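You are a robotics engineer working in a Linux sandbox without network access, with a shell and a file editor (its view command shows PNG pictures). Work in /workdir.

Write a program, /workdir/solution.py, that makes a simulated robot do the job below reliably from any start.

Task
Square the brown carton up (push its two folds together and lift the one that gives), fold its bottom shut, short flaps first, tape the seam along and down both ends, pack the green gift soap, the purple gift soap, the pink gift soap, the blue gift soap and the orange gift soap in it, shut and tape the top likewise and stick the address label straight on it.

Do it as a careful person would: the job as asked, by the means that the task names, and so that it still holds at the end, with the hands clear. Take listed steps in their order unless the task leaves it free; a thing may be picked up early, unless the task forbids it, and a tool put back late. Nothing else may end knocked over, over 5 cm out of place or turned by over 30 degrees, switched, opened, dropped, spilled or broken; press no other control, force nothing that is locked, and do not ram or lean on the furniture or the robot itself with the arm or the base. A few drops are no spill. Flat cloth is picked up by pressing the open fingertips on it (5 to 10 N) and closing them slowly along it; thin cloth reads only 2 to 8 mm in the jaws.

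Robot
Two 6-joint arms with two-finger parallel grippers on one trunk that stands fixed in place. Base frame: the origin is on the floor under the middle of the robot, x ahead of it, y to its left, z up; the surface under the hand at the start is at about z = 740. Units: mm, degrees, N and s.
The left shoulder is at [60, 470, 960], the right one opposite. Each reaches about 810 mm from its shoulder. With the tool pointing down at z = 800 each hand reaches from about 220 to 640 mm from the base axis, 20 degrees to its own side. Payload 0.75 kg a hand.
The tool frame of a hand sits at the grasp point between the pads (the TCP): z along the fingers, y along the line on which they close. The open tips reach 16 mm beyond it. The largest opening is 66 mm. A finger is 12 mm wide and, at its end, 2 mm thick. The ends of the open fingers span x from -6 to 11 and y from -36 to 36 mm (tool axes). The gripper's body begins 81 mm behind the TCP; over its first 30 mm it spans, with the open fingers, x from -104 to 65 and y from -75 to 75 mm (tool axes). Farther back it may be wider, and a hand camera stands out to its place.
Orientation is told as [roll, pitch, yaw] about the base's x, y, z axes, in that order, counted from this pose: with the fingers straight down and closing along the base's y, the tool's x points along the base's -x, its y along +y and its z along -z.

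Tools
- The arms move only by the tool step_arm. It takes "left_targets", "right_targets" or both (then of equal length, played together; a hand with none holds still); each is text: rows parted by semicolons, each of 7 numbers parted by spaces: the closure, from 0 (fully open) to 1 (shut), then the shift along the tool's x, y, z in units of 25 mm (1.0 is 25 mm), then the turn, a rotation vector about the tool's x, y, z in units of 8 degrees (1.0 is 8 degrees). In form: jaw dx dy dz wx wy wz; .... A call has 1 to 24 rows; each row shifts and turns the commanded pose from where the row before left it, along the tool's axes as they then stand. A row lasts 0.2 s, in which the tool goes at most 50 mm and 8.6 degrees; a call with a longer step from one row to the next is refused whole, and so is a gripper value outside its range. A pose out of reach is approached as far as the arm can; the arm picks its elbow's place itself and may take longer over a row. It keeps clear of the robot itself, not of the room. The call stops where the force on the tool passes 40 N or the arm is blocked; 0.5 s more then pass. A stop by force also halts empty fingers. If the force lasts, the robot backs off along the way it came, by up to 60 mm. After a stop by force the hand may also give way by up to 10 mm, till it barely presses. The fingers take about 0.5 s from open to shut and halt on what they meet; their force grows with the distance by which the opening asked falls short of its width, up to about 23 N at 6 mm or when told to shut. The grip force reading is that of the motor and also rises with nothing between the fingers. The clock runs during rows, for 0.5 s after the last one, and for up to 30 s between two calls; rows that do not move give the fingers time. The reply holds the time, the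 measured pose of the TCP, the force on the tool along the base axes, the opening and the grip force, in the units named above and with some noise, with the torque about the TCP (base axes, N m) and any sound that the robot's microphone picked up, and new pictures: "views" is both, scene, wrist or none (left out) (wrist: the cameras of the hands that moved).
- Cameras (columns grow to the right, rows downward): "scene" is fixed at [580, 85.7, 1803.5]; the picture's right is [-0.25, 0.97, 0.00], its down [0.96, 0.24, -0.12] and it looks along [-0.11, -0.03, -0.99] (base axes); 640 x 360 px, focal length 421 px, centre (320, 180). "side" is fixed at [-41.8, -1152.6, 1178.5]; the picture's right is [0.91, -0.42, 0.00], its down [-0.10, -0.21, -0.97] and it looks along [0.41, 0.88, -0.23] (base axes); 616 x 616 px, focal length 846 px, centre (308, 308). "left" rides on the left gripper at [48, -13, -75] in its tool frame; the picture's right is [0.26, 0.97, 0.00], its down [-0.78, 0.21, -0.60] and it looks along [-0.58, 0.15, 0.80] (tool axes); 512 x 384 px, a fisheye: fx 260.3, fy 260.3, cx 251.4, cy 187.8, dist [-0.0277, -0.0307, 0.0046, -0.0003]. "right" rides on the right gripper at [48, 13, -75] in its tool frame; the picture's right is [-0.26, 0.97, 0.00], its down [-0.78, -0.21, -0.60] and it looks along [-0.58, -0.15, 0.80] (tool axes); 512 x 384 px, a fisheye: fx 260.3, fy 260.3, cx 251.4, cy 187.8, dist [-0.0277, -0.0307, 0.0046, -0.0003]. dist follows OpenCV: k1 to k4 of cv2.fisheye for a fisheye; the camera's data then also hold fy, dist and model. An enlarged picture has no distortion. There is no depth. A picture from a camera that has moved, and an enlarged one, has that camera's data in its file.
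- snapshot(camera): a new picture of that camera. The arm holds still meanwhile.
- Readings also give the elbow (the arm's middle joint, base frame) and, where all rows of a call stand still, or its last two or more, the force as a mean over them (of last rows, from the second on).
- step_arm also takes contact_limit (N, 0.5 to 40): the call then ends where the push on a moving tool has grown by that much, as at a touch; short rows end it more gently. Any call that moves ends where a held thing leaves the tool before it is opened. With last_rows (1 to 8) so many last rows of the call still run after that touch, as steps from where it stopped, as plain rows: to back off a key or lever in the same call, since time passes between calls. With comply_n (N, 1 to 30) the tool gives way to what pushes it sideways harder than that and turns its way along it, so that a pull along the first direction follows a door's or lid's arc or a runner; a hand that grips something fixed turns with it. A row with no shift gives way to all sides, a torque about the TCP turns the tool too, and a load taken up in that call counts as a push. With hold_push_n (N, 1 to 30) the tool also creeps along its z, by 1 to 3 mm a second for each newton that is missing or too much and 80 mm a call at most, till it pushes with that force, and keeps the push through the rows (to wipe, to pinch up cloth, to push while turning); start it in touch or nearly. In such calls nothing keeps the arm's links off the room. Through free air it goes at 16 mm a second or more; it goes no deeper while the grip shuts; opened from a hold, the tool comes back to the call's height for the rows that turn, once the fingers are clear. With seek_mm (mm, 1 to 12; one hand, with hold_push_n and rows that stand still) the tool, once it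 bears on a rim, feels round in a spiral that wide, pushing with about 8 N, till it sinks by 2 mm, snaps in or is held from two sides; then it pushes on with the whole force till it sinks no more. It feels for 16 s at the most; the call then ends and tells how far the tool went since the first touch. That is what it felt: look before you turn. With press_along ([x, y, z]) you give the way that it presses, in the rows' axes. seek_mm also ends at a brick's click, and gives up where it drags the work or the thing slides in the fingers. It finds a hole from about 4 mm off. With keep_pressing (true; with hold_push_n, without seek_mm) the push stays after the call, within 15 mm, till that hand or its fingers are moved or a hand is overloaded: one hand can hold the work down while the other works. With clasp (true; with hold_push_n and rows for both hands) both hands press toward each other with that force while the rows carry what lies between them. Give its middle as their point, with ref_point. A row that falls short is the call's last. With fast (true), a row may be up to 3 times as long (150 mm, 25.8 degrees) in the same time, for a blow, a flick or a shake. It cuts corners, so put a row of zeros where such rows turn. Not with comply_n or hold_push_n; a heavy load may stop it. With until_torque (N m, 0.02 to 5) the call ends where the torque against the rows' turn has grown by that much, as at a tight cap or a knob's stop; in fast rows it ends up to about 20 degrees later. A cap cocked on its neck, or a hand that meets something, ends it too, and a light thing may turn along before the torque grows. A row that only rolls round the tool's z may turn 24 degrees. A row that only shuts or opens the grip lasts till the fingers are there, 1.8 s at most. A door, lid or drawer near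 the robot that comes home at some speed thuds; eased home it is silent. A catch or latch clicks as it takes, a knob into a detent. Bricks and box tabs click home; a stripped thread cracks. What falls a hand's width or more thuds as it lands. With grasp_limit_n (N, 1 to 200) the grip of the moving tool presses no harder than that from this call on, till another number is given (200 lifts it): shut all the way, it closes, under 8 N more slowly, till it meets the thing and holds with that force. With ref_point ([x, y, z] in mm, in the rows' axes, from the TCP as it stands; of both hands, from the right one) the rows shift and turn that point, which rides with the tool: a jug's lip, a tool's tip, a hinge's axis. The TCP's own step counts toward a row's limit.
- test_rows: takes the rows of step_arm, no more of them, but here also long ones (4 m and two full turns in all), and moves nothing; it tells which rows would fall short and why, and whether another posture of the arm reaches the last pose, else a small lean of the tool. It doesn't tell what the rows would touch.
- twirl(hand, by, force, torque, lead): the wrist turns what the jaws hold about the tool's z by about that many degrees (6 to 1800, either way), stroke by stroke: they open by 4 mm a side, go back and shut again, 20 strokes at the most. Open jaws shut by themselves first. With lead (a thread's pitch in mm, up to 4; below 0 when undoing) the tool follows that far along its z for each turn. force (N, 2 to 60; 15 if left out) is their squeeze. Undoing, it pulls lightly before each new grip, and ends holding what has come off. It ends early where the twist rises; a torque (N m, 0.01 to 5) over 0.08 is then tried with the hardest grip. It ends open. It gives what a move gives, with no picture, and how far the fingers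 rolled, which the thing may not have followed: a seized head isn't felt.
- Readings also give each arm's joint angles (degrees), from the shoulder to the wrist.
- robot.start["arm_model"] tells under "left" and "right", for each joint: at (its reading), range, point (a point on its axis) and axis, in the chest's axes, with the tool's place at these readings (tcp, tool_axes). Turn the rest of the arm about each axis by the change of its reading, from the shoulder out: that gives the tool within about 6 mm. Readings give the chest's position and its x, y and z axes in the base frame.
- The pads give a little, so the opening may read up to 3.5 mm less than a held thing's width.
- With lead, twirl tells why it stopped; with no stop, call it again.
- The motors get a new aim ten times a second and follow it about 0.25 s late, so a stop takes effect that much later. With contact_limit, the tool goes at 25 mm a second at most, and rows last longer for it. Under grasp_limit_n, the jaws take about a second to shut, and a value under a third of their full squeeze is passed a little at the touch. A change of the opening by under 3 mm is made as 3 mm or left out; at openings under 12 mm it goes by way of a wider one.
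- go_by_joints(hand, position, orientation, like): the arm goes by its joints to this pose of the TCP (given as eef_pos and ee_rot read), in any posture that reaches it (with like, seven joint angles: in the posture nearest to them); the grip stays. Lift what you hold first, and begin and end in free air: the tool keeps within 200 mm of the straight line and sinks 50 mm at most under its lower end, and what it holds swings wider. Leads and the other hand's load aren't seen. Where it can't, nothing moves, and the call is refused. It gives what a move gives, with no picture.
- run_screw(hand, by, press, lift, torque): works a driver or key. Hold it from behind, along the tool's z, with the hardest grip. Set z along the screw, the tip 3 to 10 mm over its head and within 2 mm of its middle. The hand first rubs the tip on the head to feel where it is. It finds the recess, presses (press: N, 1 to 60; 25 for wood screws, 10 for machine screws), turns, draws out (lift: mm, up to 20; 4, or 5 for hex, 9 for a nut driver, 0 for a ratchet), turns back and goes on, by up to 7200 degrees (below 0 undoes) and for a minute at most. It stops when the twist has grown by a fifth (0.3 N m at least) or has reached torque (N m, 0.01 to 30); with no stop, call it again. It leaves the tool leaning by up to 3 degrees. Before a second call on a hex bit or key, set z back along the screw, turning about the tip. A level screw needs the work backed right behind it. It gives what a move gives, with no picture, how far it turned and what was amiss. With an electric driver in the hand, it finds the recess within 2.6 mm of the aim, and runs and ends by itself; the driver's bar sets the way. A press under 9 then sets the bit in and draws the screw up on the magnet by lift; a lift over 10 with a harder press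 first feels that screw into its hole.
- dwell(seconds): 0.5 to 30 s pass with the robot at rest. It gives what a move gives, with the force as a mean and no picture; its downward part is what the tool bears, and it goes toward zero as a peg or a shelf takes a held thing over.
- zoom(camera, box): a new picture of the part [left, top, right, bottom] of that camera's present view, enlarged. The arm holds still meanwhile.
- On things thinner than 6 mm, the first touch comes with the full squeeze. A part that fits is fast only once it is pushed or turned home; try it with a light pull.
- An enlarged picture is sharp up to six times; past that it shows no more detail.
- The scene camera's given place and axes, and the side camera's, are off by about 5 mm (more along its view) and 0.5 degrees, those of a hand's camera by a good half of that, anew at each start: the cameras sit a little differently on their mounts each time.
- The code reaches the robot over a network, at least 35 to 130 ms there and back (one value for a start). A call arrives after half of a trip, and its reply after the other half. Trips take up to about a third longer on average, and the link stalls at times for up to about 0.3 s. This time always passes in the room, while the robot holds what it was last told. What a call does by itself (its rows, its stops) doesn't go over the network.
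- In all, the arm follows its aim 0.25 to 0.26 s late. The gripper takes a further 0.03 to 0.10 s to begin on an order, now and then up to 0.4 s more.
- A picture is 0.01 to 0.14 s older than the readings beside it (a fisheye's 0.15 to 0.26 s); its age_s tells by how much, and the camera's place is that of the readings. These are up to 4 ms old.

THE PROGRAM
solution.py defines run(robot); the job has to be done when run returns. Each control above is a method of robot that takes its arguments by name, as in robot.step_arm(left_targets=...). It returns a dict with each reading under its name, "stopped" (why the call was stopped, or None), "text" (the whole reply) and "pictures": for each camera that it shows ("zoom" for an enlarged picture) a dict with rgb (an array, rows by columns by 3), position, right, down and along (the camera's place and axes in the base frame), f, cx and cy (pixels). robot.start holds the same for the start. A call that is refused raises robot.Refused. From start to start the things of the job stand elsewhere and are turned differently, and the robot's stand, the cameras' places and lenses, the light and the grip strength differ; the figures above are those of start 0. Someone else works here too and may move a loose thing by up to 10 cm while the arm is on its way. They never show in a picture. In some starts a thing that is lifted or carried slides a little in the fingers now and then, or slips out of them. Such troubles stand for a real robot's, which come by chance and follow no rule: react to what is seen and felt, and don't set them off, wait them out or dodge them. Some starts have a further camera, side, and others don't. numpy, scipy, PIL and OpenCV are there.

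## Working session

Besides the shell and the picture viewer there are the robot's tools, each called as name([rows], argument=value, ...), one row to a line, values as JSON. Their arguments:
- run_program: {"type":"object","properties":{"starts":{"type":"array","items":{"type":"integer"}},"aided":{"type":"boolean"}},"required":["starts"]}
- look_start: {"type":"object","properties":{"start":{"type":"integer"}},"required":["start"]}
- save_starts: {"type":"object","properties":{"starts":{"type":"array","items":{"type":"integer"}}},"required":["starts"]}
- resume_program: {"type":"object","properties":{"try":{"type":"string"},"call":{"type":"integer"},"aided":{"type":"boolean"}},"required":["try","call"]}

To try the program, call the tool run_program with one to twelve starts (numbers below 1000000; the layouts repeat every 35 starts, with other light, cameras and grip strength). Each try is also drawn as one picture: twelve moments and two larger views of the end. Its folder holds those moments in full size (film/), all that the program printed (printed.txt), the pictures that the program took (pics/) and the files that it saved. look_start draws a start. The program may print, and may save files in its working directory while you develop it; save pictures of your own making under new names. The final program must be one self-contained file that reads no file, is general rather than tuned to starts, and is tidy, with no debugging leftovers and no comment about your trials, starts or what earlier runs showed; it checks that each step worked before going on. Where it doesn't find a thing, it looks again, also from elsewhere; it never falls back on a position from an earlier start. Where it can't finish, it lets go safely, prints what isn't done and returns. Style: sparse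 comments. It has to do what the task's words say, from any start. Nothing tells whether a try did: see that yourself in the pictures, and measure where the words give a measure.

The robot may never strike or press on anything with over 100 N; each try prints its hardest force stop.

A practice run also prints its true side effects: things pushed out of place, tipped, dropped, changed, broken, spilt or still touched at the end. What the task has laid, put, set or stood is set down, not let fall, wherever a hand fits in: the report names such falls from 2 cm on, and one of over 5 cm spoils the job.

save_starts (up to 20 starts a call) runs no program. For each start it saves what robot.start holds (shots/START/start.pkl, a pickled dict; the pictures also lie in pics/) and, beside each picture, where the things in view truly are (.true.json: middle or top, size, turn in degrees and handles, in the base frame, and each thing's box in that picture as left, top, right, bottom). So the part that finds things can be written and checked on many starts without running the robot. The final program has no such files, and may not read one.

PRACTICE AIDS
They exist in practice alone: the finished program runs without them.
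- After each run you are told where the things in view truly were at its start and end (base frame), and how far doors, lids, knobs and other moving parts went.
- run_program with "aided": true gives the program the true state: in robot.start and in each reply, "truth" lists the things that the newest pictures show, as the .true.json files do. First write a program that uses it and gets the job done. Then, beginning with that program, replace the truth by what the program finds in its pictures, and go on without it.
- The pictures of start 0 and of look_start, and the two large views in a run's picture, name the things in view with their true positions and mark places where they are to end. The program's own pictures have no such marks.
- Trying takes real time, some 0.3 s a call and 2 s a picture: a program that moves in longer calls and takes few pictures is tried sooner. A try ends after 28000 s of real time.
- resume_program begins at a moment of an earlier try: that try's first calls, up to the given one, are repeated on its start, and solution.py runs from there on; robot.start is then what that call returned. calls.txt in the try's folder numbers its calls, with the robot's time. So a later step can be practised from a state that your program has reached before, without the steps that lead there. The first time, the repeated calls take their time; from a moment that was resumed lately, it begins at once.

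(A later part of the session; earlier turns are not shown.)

```bash
cd /workdir && cat f/g_job.py
```

```text
# ----------------------------------------------------------------------------------------- the job

TRIES = 4


class Job:
    def __init__(self, robot):
        self.rig = Rig(robot)
        self.eye = Eye(self.rig)
        self.left, self.right = self.rig.arms
        self.carton = self.ledge = self.pinch = None
        self.inside_without = {}

    def steps(self):
        return [("find the things", self.survey), ("square the carton", self.square),
                ("stand it bottom up", self.stand_up), ("fold the bottom's short flaps", self.fold_short_flaps),
                ("fold the bottom's long flaps", self.fold_long_flaps), ("tape the bottom", self.tape),
                ("turn the carton over", self.turn_over), ("move it to the soaps", lambda: self.drag(self.packing_place, 90)),
                ("break its flaps in", self.break_in),
                *((f"pack the {colour} soap", lambda colour=colour: self.pack(colour)) for colour in WRAPPERS),
                ("spread its flaps", self.spread),
                ("move it back", lambda: self.drag(self.taping_place, self.taping_angle)), ("fold the top", self.fold_top),
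                ("tape the top", self.tape), ("stick the label on", self.stick_label)]

    def attempt(self, step):
        """After trouble: let go, see how the carton has been left, and try again."""
        for failures in range(TRIES):
            try:
                if failures and self.carton:
                    self.look(*self.possible_states(), corner=12, flaps=28)
                return step()
            except Trouble:
                for arm in self.rig.arms:
                    arm.let_go()
                if failures == TRIES - 1:
                    raise

    def possible_states(self):
        box = self.carton
        if box.stance == LYING:
            return [box, *(Carton(LYING, box.top, box.angle, corner) for corner in (2, 25, 50, 75, 95)),
                    Carton(ON_FLAPS, self.taping_place, self.taping_angle)]
        rolled = [Carton(stance, self.turning_place, 90) for stance in (ON_END, STANDING) if stance != box.stance]
        return [box, *rolled, *(box.folded(short, short, left, right) for short, left, right in (
            (0, 0, 0), (50, 0, -25), (90, 0, 0), (85, 50, -25), (85, 52, 52), (90, 90, 90)))]

    def look(self, *expected, corner=0, flaps=0):
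        """Find the carton in one of the expected states, from which its corner and flaps may differ that far."""
        def fits(edges):
            for guess in expected:
                moved = guess.fitted(edges, 130, 35)[0]
                for start, shift, part in ((guess, 20, 1), (guess, 8, .25), (moved, 8, 1)):
                    carton, score = start.fitted(edges, shift, shift / 2, part * corner, part * np.array(flaps))
                    yield score * np.interp(norm(carton.top - guess.top), (15, 45), (1, .82)), carton

        def finder(picture):
            score, carton = max(fits(Edges(picture, expected[0].middle)), key=lambda fit: fit[0])
            return carton if score > .23 else None

        expected = expected or [self.carton]
        self.rig.carton = expected[0]
        self.rig.tuck()
        self.carton = self.rig.carton = self.eye.find("the carton", finder, expected[0].middle, 480)
        return self.carton

    def survey(self):
        for arm in self.rig.arms:
            drawn_in = arm.q + vec(0, -12, 12, 0, 0, 0)
            arm.jump(drawn_in, drawn_in)
        self.rig.tuck()
        self.eye.survey()
        self.label = self.find_label(vec(390, -420, LABEL_TOP), 200)
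        self.soaps = self.find_soaps()
        self.right_bound = self.label.at(80, 198)[1]
        self.left_bound = self.soap_corners()[:, 1].min()
        self.look(Carton(LYING, (420, (self.right_bound + self.left_bound) / 2 + 60), 0, 2))
        self.edge, self.rig.card = find_bounds(self.eye.overview(), self.carton)
        self.gun_home = self.find_gun()
        ahead, beside_gun = max(self.edge + 102, 385), self.right_bound + 215
        before_card = np.clip(self.rig.card.middle[0] - 220, max(self.edge + 102, 366), ahead)
        self.taping_place = vec(before_card, max(self.right_bound + 137, .7 * self.right_bound + 83, -105), TABLE)
        self.taping_angle = bearing(self.taping_place - self.right.shoulder)
        self.turning_place = vec(ahead, max(beside_gun, min(35, self.left_bound - 205)), TABLE)
        self.packing_place = vec(ahead, min(max(beside_gun, 35), self.left_bound - 98), TABLE)

    def soap_corners(self):
        return np.array([soap.at(a, b) for soap in self.soaps.values() for a in (-39, 39) for b in (-25, 25)])

    def find_label(self, near, span, angle=0):
        return self.eye.find("the label", lambda picture: find_label(picture, near, span, angle), near, 2 * span + 170)

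    def find_gun(self):
        near = self.label.at(50, 120, -40)
        return self.eye.find("the tape gun", lambda picture: find_gun(picture, near), near, 380)

    def find_soaps(self):
        """All the soaps, by the colours of their wrappers."""
        def finder(picture):
            soaps = find_soaps(picture, near, 310)
            return len(soaps) == len(WRAPPERS) and (soaps, picture)

        near = vec(490, 350, SOAP_TOP)
        soaps, picture = self.eye.find("one of the soaps", finder, near, 620)
        likenesses = np.array([likeness(picture, soap) for soap in soaps])
        if likenesses.max(axis=1).min() < .1:
            picture = self.eye.from_hand(np.mean([soap.middle for soap in soaps], axis=0))
            likenesses += [likeness(picture, soap) for soap in soaps]
        _, order = linear_sum_assignment(-likenesses.T)
        return {colour: soaps[index] for colour, index in zip(WRAPPERS, order)}

    # ------------------------------------------------------------------------------------ squaring

    def square(self):
        if self.carton.corner > 72:
            return
        for _ in range(3):
            flat, goal = self.carton, self.squaring_place()
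            if flat.corner > 20 or max(norm(flat.at(u, 0, 0) - goal.at(u, 0, 0)) for u in (-260, 110)) < 7:
                break
            self.slide(flat, goal)
            self.look(goal)
        self.pin()
        flat = self.look()
        self.lift_fold(flat)
        self.unpin(flat)
        if self.look(Carton(LYING, flat.top, flat.angle, 88), flat, corner=20).corner < 72:
            raise Trouble("the carton is not square")

    def squaring_place(self):
        """As clear as may be of the card, the robot's deck, the tape board and the soaps."""
        def crowding(flat):
            along, across = ((soaps - flat.top) @ axis for axis in (flat.u, flat.n))
            beyond = card.ahead(flat.corners).max()
            gaps = (-.3 * (beyond + 3), -2 * (beyond - 9),
                    flat.at(-22, -121, 0)[0] - max(330, self.edge + 16),
                    flat.at(-271, -91, 0)[1] - self.right_bound - 24,
                    along[np.abs(across) < 150].min(initial=160) / 2 - 80)
            return -np.minimum(gaps, 0).sum()

        card, soaps = self.rig.card, self.soap_corners()
        return min((Carton(LYING, (x, self.right_bound + y), angle, 2) for angle in (0, card.angle / 2, card.angle)
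                    for x in np.arange(max(470, self.edge + 140), 415, -2) for y in (300, 295, 305, 310)), key=crowding)

    def slide(self, flat, goal):
        """Move the flat carton with a fingertip of each hand pressed on it; one end may lie up on a board."""
        def pose(arm, part):
            along = 85 if arm is self.left else -225
            at = flat.at(along, across, 12) * (1 - part) + goal.at(along, across, 12) * part
            return To(at, aim(bearing(at - arm.shoulder), 77), 1)

        across = np.clip(390 - flat.top[0], -35, 35)
        for arm in self.rig.arms:
            arm.approach(pose(arm, 0).by(UP * 12), pose(arm, 1), back=UP * 100)
        self.rig.move({arm: [pose(arm, 0).pushing(-6 * UP)] for arm in self.rig.arms}, speed=20)
        for part in np.linspace(0, 1, 6):
            self.rig.move({arm: [pose(arm, part).by(UP * max(arm.at[2] - TABLE - 15, 0))] for arm in self.rig.arms}, speed=40)
        for _ in range(2):
            self.rig.move({arm: [To(arm.goal.at + level(pose(arm, 1).at - arm.at, 0)), To()] for arm in self.rig.arms})
        self.rig.move({arm: [To(arm.at + UP * 8, push=ZERO), To(arm.at + UP * 110)] for arm in self.rig.arms}, speed=70)

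    def pin(self):
        """Hold the lowest wall down by the narrow ledge of its flap that the flap above leaves bare.

        The hand leans back as far as the robot's deck allows, or the rising flaps would meet it.
        """
        flat, arm, ledge = self.carton, self.left, self.ledge
        force = 2 * flat.n - 13 * UP

        def pose(across, z, rot):
            return To(level(flat.at(-22, across, 0), z), rot, 1)

        rots = [aim(flat.angle + azimuth, dip, 90) for dip in range(41, 55) for azimuth in (6, 12, 18)]
        rots = [rot for rot in rots if norm(arm.wrist(pose(-117, TABLE, rot))) < REACH] or rots
        arm.travel(*(pose(across, TABLE + up, aim(flat.angle + 8, 46, 90)) for across, up in ((-115, 150), (-125, 0))))
        behind, pinning = (arm.first_allowed(pose(across, TABLE + 3, rot).pushing(push) for rot in rots).rot
                           for across, push in ((-126, ZERO), (-117, force)))
        if ledge is None:
            arm.go(pose(-100, TABLE + 23, pinning))
            ledge = arm.feel(22) - 8
            arm.shift(UP * 12, speed=40)
        arm.go(pose(-126, ledge + 18, behind), speed=60)
        arm.go(pose(-125, ledge + 3, behind), speed=20)
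        arm.move(pose(-116, ledge + 3, pinning), pose(-113, ledge - 1.5, pinning), speed=15, spin=10)
        arm.press(force)
        if not -2.4 < arm.at[2] - ledge < 3:
            raise Trouble("the finger missed the ledge")
        arm.busy, self.ledge = True, ledge

    def lift_fold(self, flat):
        """Hook a finger under the far fold and take it over, well past upright, as it springs back."""
        arm, other = self.right, self.left
        arm.tip = vec(0, -33, 16)
        off_tape_roll = np.interp((self.gun_home.at(*HUB) - flat.at(-351, -91, 0))[0], (50, 95), (62, 88))

        def pose(along, up, dip=60):
            azimuth = flat.angle + np.interp(up, (25, 90), (off_tape_roll, 88))
            return To(flat.at(along, -91, up), frame(aim(azimuth, dip)[:, 2], UP), 0)

        def over(angle):
            radius, dip = np.interp(angle, (85, 120), (146, 130)), np.interp(angle, (90, 135), (60, 46))
            return pose(-110 - radius * cos(angle), 2 + radius * sin(angle), dip)

        arm.approach(pose(-271, 18), over(90), over(140), back=UP * 120)
        for along in (-271, -279, -264):
            arm.go(pose(along, 18), speed=30)
            height = arm.feel(26) - TABLE + 1.5
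            if height < 9:
                break
            arm.move(pose(along, 22), speed=30)
        else:
            raise Trouble("there is no bare table beside the carton")
        arm.go(pose(along, height + 4), pose(along, height), speed=15)
        arm.move(pose(-255, height), To(push=3 * flat.u), speed=15)
        pinning, pinned, angles = other.force[2], other.at[2], np.linspace(12, 138, 10)
        for angle in angles:
            arm.move(over(angle - 7), over(angle), speed=40)
            if other.force[2] < pinning - 10 or abs(other.at[2] - pinned) > 2.6:
                arm.move(*(over(back).pushing(ZERO) for back in angles[angles <= angle][::-1]))
                raise Trouble("the carton is caught or has slipped from under the finger")
        self.rig.wait(12)
        arm.move(*(over(angle).pushing(ZERO) for angle in np.arange(128, 75, -10)), speed=70)
        arm.shift(UP * 70 - flat.u * 20)
        arm.empty()

    def unpin(self, flat):
        """The flap's edge may have wedged itself between the fingertips."""
        arm = self.left
        arm.shift(UP * 7, speed=40)
        arm.grip(.78)
        arm.shift(UP * 10 - flat.n * 5, UP * 35 - flat.n * 5, UP * 70 - flat.n * 25)
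        arm.busy = False

    def stand_up(self):
        """Take the lying carton by its upper flap and stand it at the taping place, bottom up."""
        tube, arm = self.carton, self.left
        if tube.stance != LYING:
            return
        goal = Carton(ON_FLAPS, self.taping_place, self.taping_angle)
        arm.tip = ZERO
        grip = To(level(tube.middle, TABLE + 152) + tube.u * 55 - tube.n * 98, aim(tube.angle - 22, 0, 90), 0)
        carried = [tube.tumbled(tube.middle + (goal.top - tube.middle) * t ** 2,
                                rot_z((goal.angle - tube.angle) * t ** 2) @ turn(tube.u, 90 * t), 24)(grip).shut()
                   for t in np.linspace(0, 1, 13)]
        back = -grip.rot[:, 2]
        arm.approach(grip.by(back * 50 + UP * 26), grip, *carried, back=UP * 60)
        arm.go(grip.by(back * 28 + UP * 22), grip.by(back * 12 + UP * 4), grip, speed=50)
        arm.grip(1, rows=5)
        if not 1 < arm.gap < 8:
            raise Trouble("the flap is not in the jaws")
        arm.load = .09
        arm.go(*carried)
        arm.move(carried[-1].by(-UP * 24), speed=20)
        arm.empty()
        arm.grip(.4)
        arm.shift(UP * 75)
        self.look(goal, corner=12, flaps=6)

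    # ------------------------------------------------------------------------- folding the bottom

    def fold_short_flaps(self):
        """Both at once, so that the light carton stays put, and far past level, as they spring back."""
        self.put_back()
        box = self.carton
        across = max(20, (norm((box.top - self.right.shoulder)[:2]) - 500) / 3)

        def pose(arm, angle, off=3):
            inward, length = arm.side * box.u, np.interp(angle, (40, 100, 150), (52, 44, 40))
            at = box.at(-arm.side * 111, across, -6) + flap_point(inward, angle, length, off)
            if arm is self.right:
                slant = tan(15) * box.n + tan(np.interp(angle, (0, 80, 150), (3, 8, 0))) * inward
            else:
                slant = tan(10) * box.n + tan(np.interp(angle, (0, 90, 150), (25, 20, 2))) * inward
            return To(at, frame(slant - UP, box.u), 1)

        angles = np.linspace(0, 150, 11)
        for arm in self.rig.arms:
            arm.approach(pose(arm, 0, 30), pose(arm, 60), pose(arm, 150), back=UP * 55 - box.u * arm.side * 20)
        self.rig.follow({arm: [pose(arm, angle) for angle in angles] for arm in self.rig.arms})
        self.rig.wait(6)
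        self.rig.move({arm: [pose(arm, angle).pushing(ZERO) for angle in (140, 120, 100, 80, 60)]
                       + [pose(arm, 60).by(UP * 80 - box.u * arm.side * 15)] for arm in self.rig.arms})
        if self.look(box.folded(90, 90, 0, 0), corner=6, flaps=(40, 40, 8, 8)).flaps[:2].min() < 50:
            raise Trouble("a short flap stands up")

    def on_long_flap(self, arm, angle, along=20, off=3):
        box, length = self.carton, np.interp(angle, (30, 85), (58, 48))
        at = box.at(along, -arm.side * SHORT, -2) + flap_point(arm.side * box.n, angle, length, off)
        return To(at, aim(box.angle + (30 if arm is self.right else 225), 38), 1)

    def fold_long_flaps(self):
        self.put_back()
        box, pose = self.carton, self.on_long_flap
        for arm in self.rig.arms:
            arm.approach(pose(arm, 0, off=25), pose(arm, 85), back=UP * 70 - arm.side * (box.n + box.u) * 20)
        self.rig.follow({arm: [pose(arm, angle) for angle in np.linspace(-5, 85, 9)[1:]] for arm in self.rig.arms})
        self.leave_long_flaps()

    def leave_long_flaps(self):
        """After a while, so that they take a set."""
        box, pose = self.carton, self.on_long_flap
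        self.rig.wait(5)
        self.rig.move({arm: [pose(arm, angle).pushing(ZERO) for angle in (80, 60, 40)]
                       + [pose(arm, 40).by(UP * 55 - arm.side * (box.n + box.u) * 25)] for arm in self.rig.arms})
        outcomes = [box.folded(85, 85, *long) for long in ((52, 52), (52, -12), (-12, 52))]
        if self.look(*outcomes, flaps=(0, 0, 25, 25)).flaps[2:].min() < 35:
            raise Trouble("a long flap stands up")

    def brace(self):
        """Where the left hand holds the shut carton, beside the seam."""
        return To(self.carton.at(10, 58, 0), aim(self.carton.angle + 215, 48), 1)

    # -------------------------------------------------------------------------------------- taping

    def tape(self):
        """What one strip has left bare gets another strip over it."""
        ends = set()
        for _ in range(3):
            self.put_back()
            lying = self.find_gun()
            self.hold_shut()
            gun = self.take_gun(lying)
            try:
                self.run_tape(gun, ends)
            finally:
                self.put_gun(gun)
            box = self.look(self.carton.folded(90, 90, 90, 90))
            if len(ends) == 2 and taped_part(self.eye.close_up(box.top, 300), box) > .93:
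                return
        raise Trouble("the tape does not cover the seam and its ends")

    def hold_shut(self):
        box, arm = self.carton, self.left

        def pose(up):
            return To(box.at(92, 0, up), aim(box.angle - 90, 48), 0)

        arm.approach(pose(70), pose(0), back=UP * 20)
        self.rig.follow({arm: [pose(up) for up in (45, 30, 15, 5)]}, tries=2)
        arm.hold_down(pose(0), 18)
        arm.busy = True
        if arm.at[2] > box.top[2] + 14:
            raise Trouble("the flaps do not go down")

    def take_gun(self, gun):
        """A light grip lets the gun's head sink until its handle bears on the hand; then the grip tightens."""
        arm = self.right
        arm.tip = ZERO
        off_feeder = np.interp((gun.at(44, 0) - self.label.at(44, 0))[1], (99, 111, 117), (16, 4, 1))
        grip = To(gun.at(42, 0, -6), turn(heading(gun.angle), -off_feeder) @ aim(gun.angle, 72, 180), .4)
        arm.approach(grip.by(UP * 70), grip, back=UP * 70)
        seen = refined(self.eye.glance(arm), gun, HANDLE, 12, 3)
        if not seen:
            raise Trouble("the gun's handle is not under the hand")
        grip, gun = gun.carrying(grip, seen), seen
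        arm.go(grip.by(UP * 43), speed=50)
        arm.lower(grip.by(UP * 3))
        arm.go(grip, speed=25)
        arm.grip(1, rows=8, grasp_limit_n=12)
        if not 15 < arm.gap < 34:
            raise Trouble("the gun's handle is not in the jaws")
        arm.load = .4
        arm.move(*(To(gun.at(226 - 184 * cos(angle), 0, 184 * sin(angle) - 6)) for angle in (12, 24, 36)), speed=60)
        arm.shift(UP * 15, speed=60)
        arm.grip(1, rows=5, grasp_limit_n=200)
        arm.shift(UP * 80)
        if not 15 < arm.gap < 27:
            raise Trouble("the gun slipped")
        arm.busy = True
        return Gun(arm, self.eye, self.carton)

    def run_tape(self, gun, ends):
        """Up one end, along the seam and down the other end; `ends` gathers those that have taken the tape."""
        box, other, brace = self.carton, self.left, self.brace()
        gun.bring()
        laid, cuts = gun.stroke(FIRST_END, -46, -2, 0 if FIRST_END in ends else 2), gun.cuts
        gun.over_first_edge()
        if not gun.stroke(SEAM, -91, 30, 3):
            raise Trouble("the tape does not stick to the flaps")
        if laid and gun.cuts == cuts:
            ends.add(FIRST_END)
        other.move(To(push=ZERO), To(box.at(105, 20, 45)), To(jaw=1))
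        other.glide([other.posture(brace.by(box.u * 40 + box.n * 12 + UP * 45), brace)])
        other.go(brace.by(UP * 20))
        other.hold_down(brace, 19)
        cuts, laid = gun.cuts, gun.stroke(SEAM, 30, 103, 2)
        gun.over_last_edge()
        whole = laid and gun.cuts == cuts
        if gun.stroke(LAST_END, -16, -60, 0 if LAST_END in ends else 2) and whole:
            ends.add(LAST_END)
        gun.cut()

    def put_gun(self, gun):
        arm, other, home = self.right, self.left, self.gun_home

        def pose(angle):
            return To(home.at(220 - 182 * cos(angle), 9, 184 * sin(angle) - 7), aim(home.angle, 72, 180))

        if arm.gap < 15:
            raise Trouble("the gun slipped")
        other.shift(UP * 40, UP * 60)
        other.busy = False
        self.rig.tuck(other)
        with suppress(Trouble):
            gun.leave()
        arm.tip = ZERO
        gun.carry(pose(0).by(UP * 220), pose(0))
        arm.go(pose(31).by(UP * 25))
        arm.move(pose(31), pose(27), speed=30)
        arm.grip(1, grasp_limit_n=9)
        arm.load = .2
        arm.move(*map(pose, (21, 14, 7, 0)), speed=30)
        arm.load = 0
        arm.grip(.45, rows=4, grasp_limit_n=200)
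        arm.shift(UP * 30 - arm.rot[:, 2] * 60, UP * 80)
        arm.empty()
        arm.busy = False
```

```bash
cd /workdir && cat f/h_job.py
```

```text
    # ----------------------------------------------------------------------------- turning it over

    def turn_over(self):
        if self.carton.stance == ON_FLAPS:
            self.clasp(Carton(ON_END, self.turning_place + vec(0, 30, 0), 90), self.carton.middle - self.carton.u * 15, 0)
        if self.carton.stance == ON_END:
            self.clasp(Carton(STANDING, self.turning_place, 90), self.carton.middle - self.carton.u * 24, 90)

    def put_back(self):
        """A carton that has strayed from the taping place is out of the gun's reach."""
        goal = self.carton.moved(self.taping_place, self.taping_angle)
        if not self.carton.is_near(goal):
            self.clasp(goal, self.carton.at(0, 0, -24), 0)

    def clasp(self, goal, middle, roll):
        """Carry the carton between the right hand's open tips and the left hand's shut ones; they can roll it, too."""
        box = self.carton
        tumble, dip, lift = (0, 63, 3) if goal.stance == box.stance else (90, 13, 22)

        def pose(arm, part, gap=None, back=0):
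            swing = (goal.angle - box.angle) * part
            at = middle - arm.side * box.n * (78 + back)
            way = To(at, turn(box.n, roll) @ aim(box.angle, dip), 0)
            if gap is not None:
                way = box.tumbled(box.top + (goal.top - box.top) * part, rot_z(swing) @ turn(box.n, -tumble * part), gap)(way)
            if arm is self.right:
                return way
            square = box.angle + swing + 180
            return To(way.at, aim(square + np.clip(wrap(bearing(way.at - arm.shoulder) - square), -25, 25), dip), 1)

        def carry(arm):
            steps = [(0, None)] + [(part, lift) for part in np.linspace(0, 1, 13)] + [(1, -1)]
            return [pose(arm, part, gap).pushing(7 * arm.side * heading(box.angle + (goal.angle - box.angle) * part))
                    for part, gap in steps]

        for arm in self.rig.arms:
            arm.approach(pose(arm, 0, back=30), *carry(arm), back=UP * 90)
        self.rig.move({arm: [pose(arm, 0, back=10)] for arm in self.rig.arms})
        self.rig.trim(*self.rig.arms)
        self.rig.move({arm: carry(arm)[:1] for arm in self.rig.arms}, speed=25)
        self.rig.move({arm: carry(arm)[1:] for arm in self.rig.arms}, speed=55, spin=20)
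        self.rig.move({arm: [pose(arm, 1, -1, 3).pushing(ZERO), pose(arm, 1, 5, 22)] for arm in self.rig.arms}, speed=40)
        self.rig.move({arm: [pose(arm, 1, 110, 40)] for arm in self.rig.arms})
        self.look(goal, corner=4, flaps=8)

    def drag(self, place, angle):
        """Slide the open carton by its near short flap."""
        box, arm = self.carton, self.left
        goal = box.moved(place, angle)
        if box.is_near(goal):
            return
        arm.tip = ZERO
        way = [To(box.at(LONG, 0, 36) * (1 - t) + goal.at(LONG, 0, 36) * t,
                  aim(box.angle + (goal.angle - box.angle) * t + 180, 80)) for t in np.linspace(0, 1, 7)]
        arm.approach(way[0].by(UP * 75).shut(.35), *way, back=UP * 20)
        arm.go(way[0])
        arm.grip(1, rows=4, grasp_limit_n=200)
        if not 1 < arm.gap < 8:
            raise Trouble("the flap is not in the jaws")
        arm.move(*way[1:], speed=50, spin=15)
        self.rig.follow({arm: way[-1:]}, tolerance=2.5)
        arm.move(To(jaw=.35, push=ZERO), To(), To())
        arm.shift(UP * 80)
        arm.empty()
        self.look(goal)

    def break_in(self):
        """The long flaps are too stiff at first to be folded without shifting the carton."""
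        self.splay((62, -20, 10), (58, 30, 30), SPLAYED)

    def spread(self):
        """Long flaps that stand upright would catch on the short ones."""
        left, right = self.carton.flaps[2:]
        if max(left, right) > -12:
            self.splay((50, 22), (47 if right > -12 else 32, 27), (-19, -27))

    def splay(self, left, right, outcome):
        """Take each long flap in a hand and bend it outward through these angles."""
        box = self.carton
        angles = {arm: (-now if abs(now) > 12 else 7, *later)
                  for arm, now, later in zip(self.rig.arms, box.flaps[2:], (left, right))}

        def pose(arm, stage, length=44):
            swing = turn(box.u, -arm.side * np.interp(stage, range(len(left) + 1), angles[arm]))
            return To(box.at(42 + arm.side * 33, -arm.side * SHORT, -2) + swing @ UP * length, swing @ aim(box.angle - 90, 88))

        def bend(first, last):
            self.rig.move({arm: [pose(arm, stage) for stage in np.linspace(first, last, 9)[1:]]
                           for arm in self.rig.arms}, spin=20)

        for arm in self.rig.arms:
            arm.tip = ZERO
            arm.approach(pose(arm, 0, 115).shut(.3), *(pose(arm, stage / 2) for stage in range(5)), back=UP * 20)
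        self.rig.move({arm: [pose(arm, 0)] for arm in self.rig.arms})
        self.rig.trim(*self.rig.arms)
        self.rig.move({arm: [To(jaw=1)] * 4 for arm in self.rig.arms}, grasp_limit_n=200)
        if not all(1 < arm.gap < 8 for arm in self.rig.arms):
            raise Trouble("a flap is not in the jaws")
        for stage in range(1, len(left) + 1):
            bend(stage - 1, stage)
            self.rig.wait(2 if stage < len(left) else .5)
        self.rig.move({arm: [To(jaw=.45)] * 3 + [pose(arm, len(left), 115)] for arm in self.rig.arms})
        for arm in self.rig.arms:
            arm.shift(UP * 40)
            arm.empty()
        self.look(box.folded(*box.flaps[:2], *outcome), flaps=5)

    # ------------------------------------------------------------------------------------- packing

    def pack(self, colour):
        """After a slip the soap may lie lower, beside its board, or in the carton already."""
        self.rig.tuck()
        box, depth = self.carton, 7 if colour in self.inside_without else 2
        inside = self.eye.close_up(box.top, 300).colours(grid(box.at(0, 0, -50), box.angle, 60, 95, 3))
        inside = np.log(cv2.blur(inside, (3, 3)) + 10)
        change = norm(inside - self.inside_without.setdefault(colour, inside), axis=2)
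        try:
            self.find_soap(colour)
        except Trouble:
            if np.mean(change > .4) < .05:
                raise
        else:
            self.put_soap(colour, depth)
        del self.soaps[colour]

    def put_soap(self, colour, depth):
        box, arm = self.carton, self.left
        along, lean, rise = SLOTS[colour]

        def above(z, dip=75):
            return To(level(box.at(along, -22, 0), z), turn(box.n, lean) @ aim(box.angle + 180, dip))

        way = [above(955, 60), above(892, 73), above(830 + rise)]
        grip, dip = self.take_soap(colour, depth, way)
        try:
            arm.move(grip.by(UP * 45).shut(), grip.by(UP * 175).shut(), way[0], speed=150)
            self.rig.trim(arm)
            arm.move(*way[1:])
            with suppress(Trouble):
                arm.lower(above(753 + rise + 29 * cos(lean) + 25 * sin(abs(lean)) + 39 * sin(75 - dip)))
            if arm.at[2] > box.top[2] + 8:
                raise Trouble(f"the {colour} soap does not go into the carton")
        except Trouble:
            if 43 < arm.gap < 55:
                arm.move(To(level(arm.at, 955)), grip.by(UP * 175).shut(), grip.by(UP * 30).shut())
            raise
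        if not 43 < arm.gap < 55:
            raise Trouble(f"the {colour} soap slipped")
        arm.grip(.11)
        arm.load = 0
        arm.move(To(arm.goal.at - arm.rot[:, 2] * 20), *way[1::-1])
        arm.empty()
        self.look(box.folded(0, 0, *SPLAYED), flaps=8)

    def take_soap(self, colour, depth, way):
        """A soap that only a hand leant sideways can reach is drawn nearer first."""
        arm, soap = self.left, self.soaps[colour]
        arm.tip = ZERO
        grip, dip = self.soap_grip(soap, depth, way)
        arm.approach(grip.by(UP * 62), grip, grip.by(UP * 175), *way, back=UP * 53)
        seen = refined(self.eye.glance(arm), soap, SOAP, 14, 12)
        if not seen:
            raise Trouble(f"the {colour} soap is not under the hand")
        grip, slant = soap.carrying(grip, seen), abs(grip.rot[2, 1])
        arm.go(grip.by(UP * (24 + 33 * slant)), speed=60)
        arm.lower(grip.by(UP * 14 * slant))
        arm.move(grip, speed=25)
        arm.grip(1, rows=6, grasp_limit_n=16)
        if slant > .18 and norm(arm.wrist(grip)) > REACH - 30:
            nearer = 220 * slant * heading(bearing(arm.shoulder - seen.middle))
            arm.shift(nearer + UP * 3, speed=30)
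            arm.grip(0)
            arm.shift(-30 * grip.rot[:, 2], UP * 80)
            self.soaps[colour] = Thing(seen.middle + nearer, seen.angle)
            return self.take_soap(colour, depth, way)
        if not 48 < arm.gap < 55:
            raise Trouble(f"the {colour} soap is not well in the jaws")
        arm.load = .11
        return grip, dip

    def find_soap(self, colour):
        """The soap on the table that lies nearest to where this one was seen last."""
        def finder(picture):
            others = [soap.middle for name, soap in self.soaps.items() if name != colour]
            soaps = [soap for soap in find_soaps(picture, near, 270) if not self.carton.roof(soap.middle[None], -8).any()
                     and all(norm(soap.middle - other) > 12 for other in others)]
            return min(soaps, key=lambda soap: norm(soap.middle - near), default=None)

        near = self.soaps[colour].middle
        self.soaps[colour] = self.eye.find(f"the {colour} soap", finder, near, 320)

    def soap_grip(self, soap, depth, way):
        """The most upright grip across the soap that the arm can reach and carry on from."""
        def pose(azimuth, dip, side):
            upright = aim(azimuth, dip)
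            rot = upright @ turn(vec(1, 0, 0), side)
            return To(soap.at(0, 0, -min(depth, 13 - abs(side) / 2)) + (upright - rot) @ TIP, rot, 0)

        def cost(choice):
            grip = pose(*choice)
            outline = grip.at + HAND_OUTLINE @ grip.rot.T
            return (10 * max(norm(arm.wrist(grip)) - REACH, 0) + 60 * any(outline[:, 2] < self.carton.roof(outline, 6))
                    - choice[1] + 2 * abs(choice[2]) + 15 * grip.rot[1, 2])

        arm = self.left
        for choice in sorted(product((soap.angle, soap.angle + 180), (75, 68, 62, 56), (0, 8, -8, 15, -15, 22, -22)),
                             key=cost):
            grip = pose(*choice)
            if any(least > 8 for least, _ in arm.postures([grip.by(UP * 115), grip, grip.by(UP * 175), *way])):
                return grip, choice[1]
        raise Trouble("a soap is out of reach")

    # ---------------------------------------------------------------------------- folding the top

    def fold_top(self):
        """The soaps stop the short flaps at level, so they have to be held until a long flap is over them."""
        begun = self.carton.flaps[2] > 35 and self.carton.flaps[:2].min() > 45
        if not begun:
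            self.spread()
            self.drag(self.taping_place, self.taping_angle)
        box, left, right, pose = self.carton, self.left, self.right, self.on_long_flap
        if not begun:
            self.hold_short_flaps()
            left.approach(pose(left, -32, 50, 22), pose(left, 85, 50), back=UP * 70)
            self.rig.follow({left: [pose(left, angle, 50) for angle in np.linspace(-30, 72, 8)]})
            right.shift(right.rot[:, 2] * -40, UP * 110 - box.n * 40)
            right.empty()
        else:
            left.approach(pose(left, 20, 50, 18), pose(left, 85, 50), back=UP * 70)
            self.rig.follow({left: [pose(left, 40, 50), pose(left, 56, 50)]})
        self.rig.follow({left: [pose(left, 72, 50), pose(left, 86, 50)]})
        left.move(self.brace().by(UP * 3).pushing(-3 * UP), speed=60)
        left.hold_down(self.brace(), 16)
        right.approach(pose(right, -32, off=22), pose(right, 85), back=UP * 70 - box.u * 20)
        self.rig.follow({right: [pose(right, angle) for angle in np.linspace(-30, 86, 9)]})
        self.leave_long_flaps()

    def hold_short_flaps(self):
        """Each hand folds one in; then the right hand's open fingers wedge between the two."""
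        box, left, right = self.carton, self.left, self.right

        def pose(arm, angle):
            length = np.interp(angle, (40, 100), (48, 56 if arm is right else 38))
            at = (box.at(-arm.side * LONG, -10, -6)
                  + flap_point(arm.side * box.u, max(angle, 0), length, np.interp(angle, (-20, 0, 90), (25, 8, 2))))
            if arm is left:
                return To(at, aim(box.angle - 90, 47), 1)
            return To(at, frame(tan(15) * box.n - UP, box.u), 0)

        right.tip = vec(0, -33, 16)
        for arm in self.rig.arms:
            arm.approach(pose(arm, -20), pose(arm, 50), pose(arm, 100), back=UP * 80)
        self.rig.follow({arm: [pose(arm, angle) for angle in np.linspace(0, 100, 7)] for arm in self.rig.arms})
        self.rig.follow({right: [To(box.at(along, -10, -18)) for along in (-44, -34)]}, tolerance=3)
        right.move(To(box.at(-34, -10, -26), push=-14 * UP))
        left.shift(box.u * 55 + UP * 55, box.n * 30 + UP * 60)

    # ----------------------------------------------------------------------------------- labelling

    def stick_label(self):
        untouched = self.pinch is None
        if untouched or not self.label_at(self.label_place()):
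            if untouched or self.label_at(self.label, 120):
                self.put_back()
                self.take_label()
            self.lay_label()
        self.press_label()

    def label_place(self, up=1):
        return Thing(self.carton.at(0, LABEL_ACROSS, up), self.carton.angle - 90)

    def label_at(self, place, span=35):
        return find_label(self.eye.close_up(place.middle, 2 * span + 170), place.middle, span, place.angle)

    def take_label(self):
        """Pinch the corner that juts out over the feeder, and peel the label off."""
        label, arm = self.find_label(self.label.middle, 120), self.right
        arm.empty()
        arm.tip = ZERO
        grips = [To(label.at(*LABEL_GRIP, 2), frame(aim(label.angle + azimuth, 16)[:, 2], UP), .65)
                 for azimuth in range(75, 100, 5)]
        starts = [grip.by(-50 * grip.rot[:, 2]) for grip in grips]
        arm.travel(starts[1].by(UP * 130), starts[1], grips[1])
        start = arm.first_allowed(starts)
        grip = start.by(50 * start.rot[:, 2])
        arm.go(start)
        arm.go(grip, speed=40)
        arm.grip(1, rows=5, grasp_limit_n=200)
        self.label, self.pinch = label, grip.shut()
        arm.held = np.array([(label.at(a, b) - grip.at) @ grip.rot for a in (-57, 57) for b in (-38, 38)])
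        arm.shift(UP * 20, UP * 50 - heading(label.angle) * 10, speed=30)
        arm.shift(UP * 100)

    def lay_label(self):
        """Lay it beside the seam, far end first, and hold that end down while the jaws let go."""
        box, arm, other, above = self.carton, self.right, self.left, self.label_place(47)
        arm.tip = ZERO
        hover = self.label.carrying(self.pinch, above)
        hover = hover._replace(rot=turn(box.n, -10) @ hover.rot)
        pin = To(box.at(-25, LABEL_ACROSS, 0), aim(bearing(box.top - other.shoulder) - 4, 46), 1)
        other.travel(pin.by(UP * 100 + box.n * 120), pin)
        arm.approach(hover, hover.by(-UP * 35), back=UP * 95)
        laid = self.straighten_label(Thing(above.at(*LABEL_GRIP), above.angle)).by(-UP * 35)
        arm.go(laid.by(UP * 20), laid, speed=30)
        other.go(pin.by(UP * 30))
        other.move(pin.pushing(-8 * UP), speed=30)
        arm.grip(.85)
        arm.move(arm.first_allowed(To(laid.at - 36 * box.n, turn(box.u, dip) @ laid.rot) for dip in (12, 18, 24)), speed=25)
        arm.grip(1)
        other.shift(UP * 40, UP * 50 + box.n * 110)
        arm.shift(UP * 110)
        self.look()
        if not self.label_at(self.label_place()):
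            raise Trouble("the label has not stayed on the carton")

    def straighten_label(self, goal):
        """The label may have swung round in the jaws; give the hand's pose that has its pinched corner at `goal`."""
        arm = self.right
        for _ in range(3):
            held = refined(self.eye.close_up(self.carton.top, 300), goal, drooping_label(arm.at[2]), 20, 45)
            if not held:
                raise Trouble("the label is not in the jaws")
            straight = held.carrying(arm.pose(arm.q), goal)
            if abs(held.angle - goal.angle) < 12:
                return straight
            arm.go(straight, speed=30, spin=15)
        raise Trouble("the label cannot be held straight")

    def press_label(self):
        box, arm, place = self.carton, self.right, self.label_place()
        arm.empty()
        label = self.find_label(place.middle, 35, place.angle)
        dabs = [To(label.at(along, across), aim(box.angle, 72), 1) for along, across in (
            (0, 0), (0, 26), (-44, 26), (-44, 0), (-44, -24), (0, -24), (44, -24), (44, 0), (44, 26))]
        arm.approach(dabs[0].by(UP * 15), *dabs, back=UP * 90)
        for dab in dabs:
            arm.move(dab.by(UP * 10), dab.pushing(-7 * UP), To(), dab.by(UP * 10).pushing(ZERO), speed=50)
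        arm.shift(UP * 90)
        self.look()
        if abs(self.find_label(label.middle, 35, label.angle).angle - self.label_place().angle) > 8:
            raise Trouble("the label is askew")


def flap_point(inward, angle, length, off):
    """From a flap's hinge to a point `off` outside its face, when it is folded in by `angle`."""
    return length * (inward * sin(angle) + UP * cos(angle)) + off * (UP * sin(angle) - inward * cos(angle))


SPLAYED = (-4, -29)
SLOTS = dict(zip(WRAPPERS, ((-52, -20, 0), (52, 20, 0), (0, 0, 0), (-50, -18, 30), (50, 18, 30))))
LABEL_GRIP, LABEL_ACROSS = (-49, -24), -32
```

```bash
cd /workdir && cat f/*.py > solution.py && python3 -m py_compile solution.py && wc -l solution.py && (python3 -m pyflakes solution.py 2>&1 | head) ; mkdir -p bak/144 && cp f/*.py bak/144/ && grep -n "truth\|open(" solution.py; md5sum solution.py
```

```text
1969 solution.py
python3.13: No module named pyflakes
2fc0b9d46ea7ab9e885cf2447f5b6f09  solution.py
```

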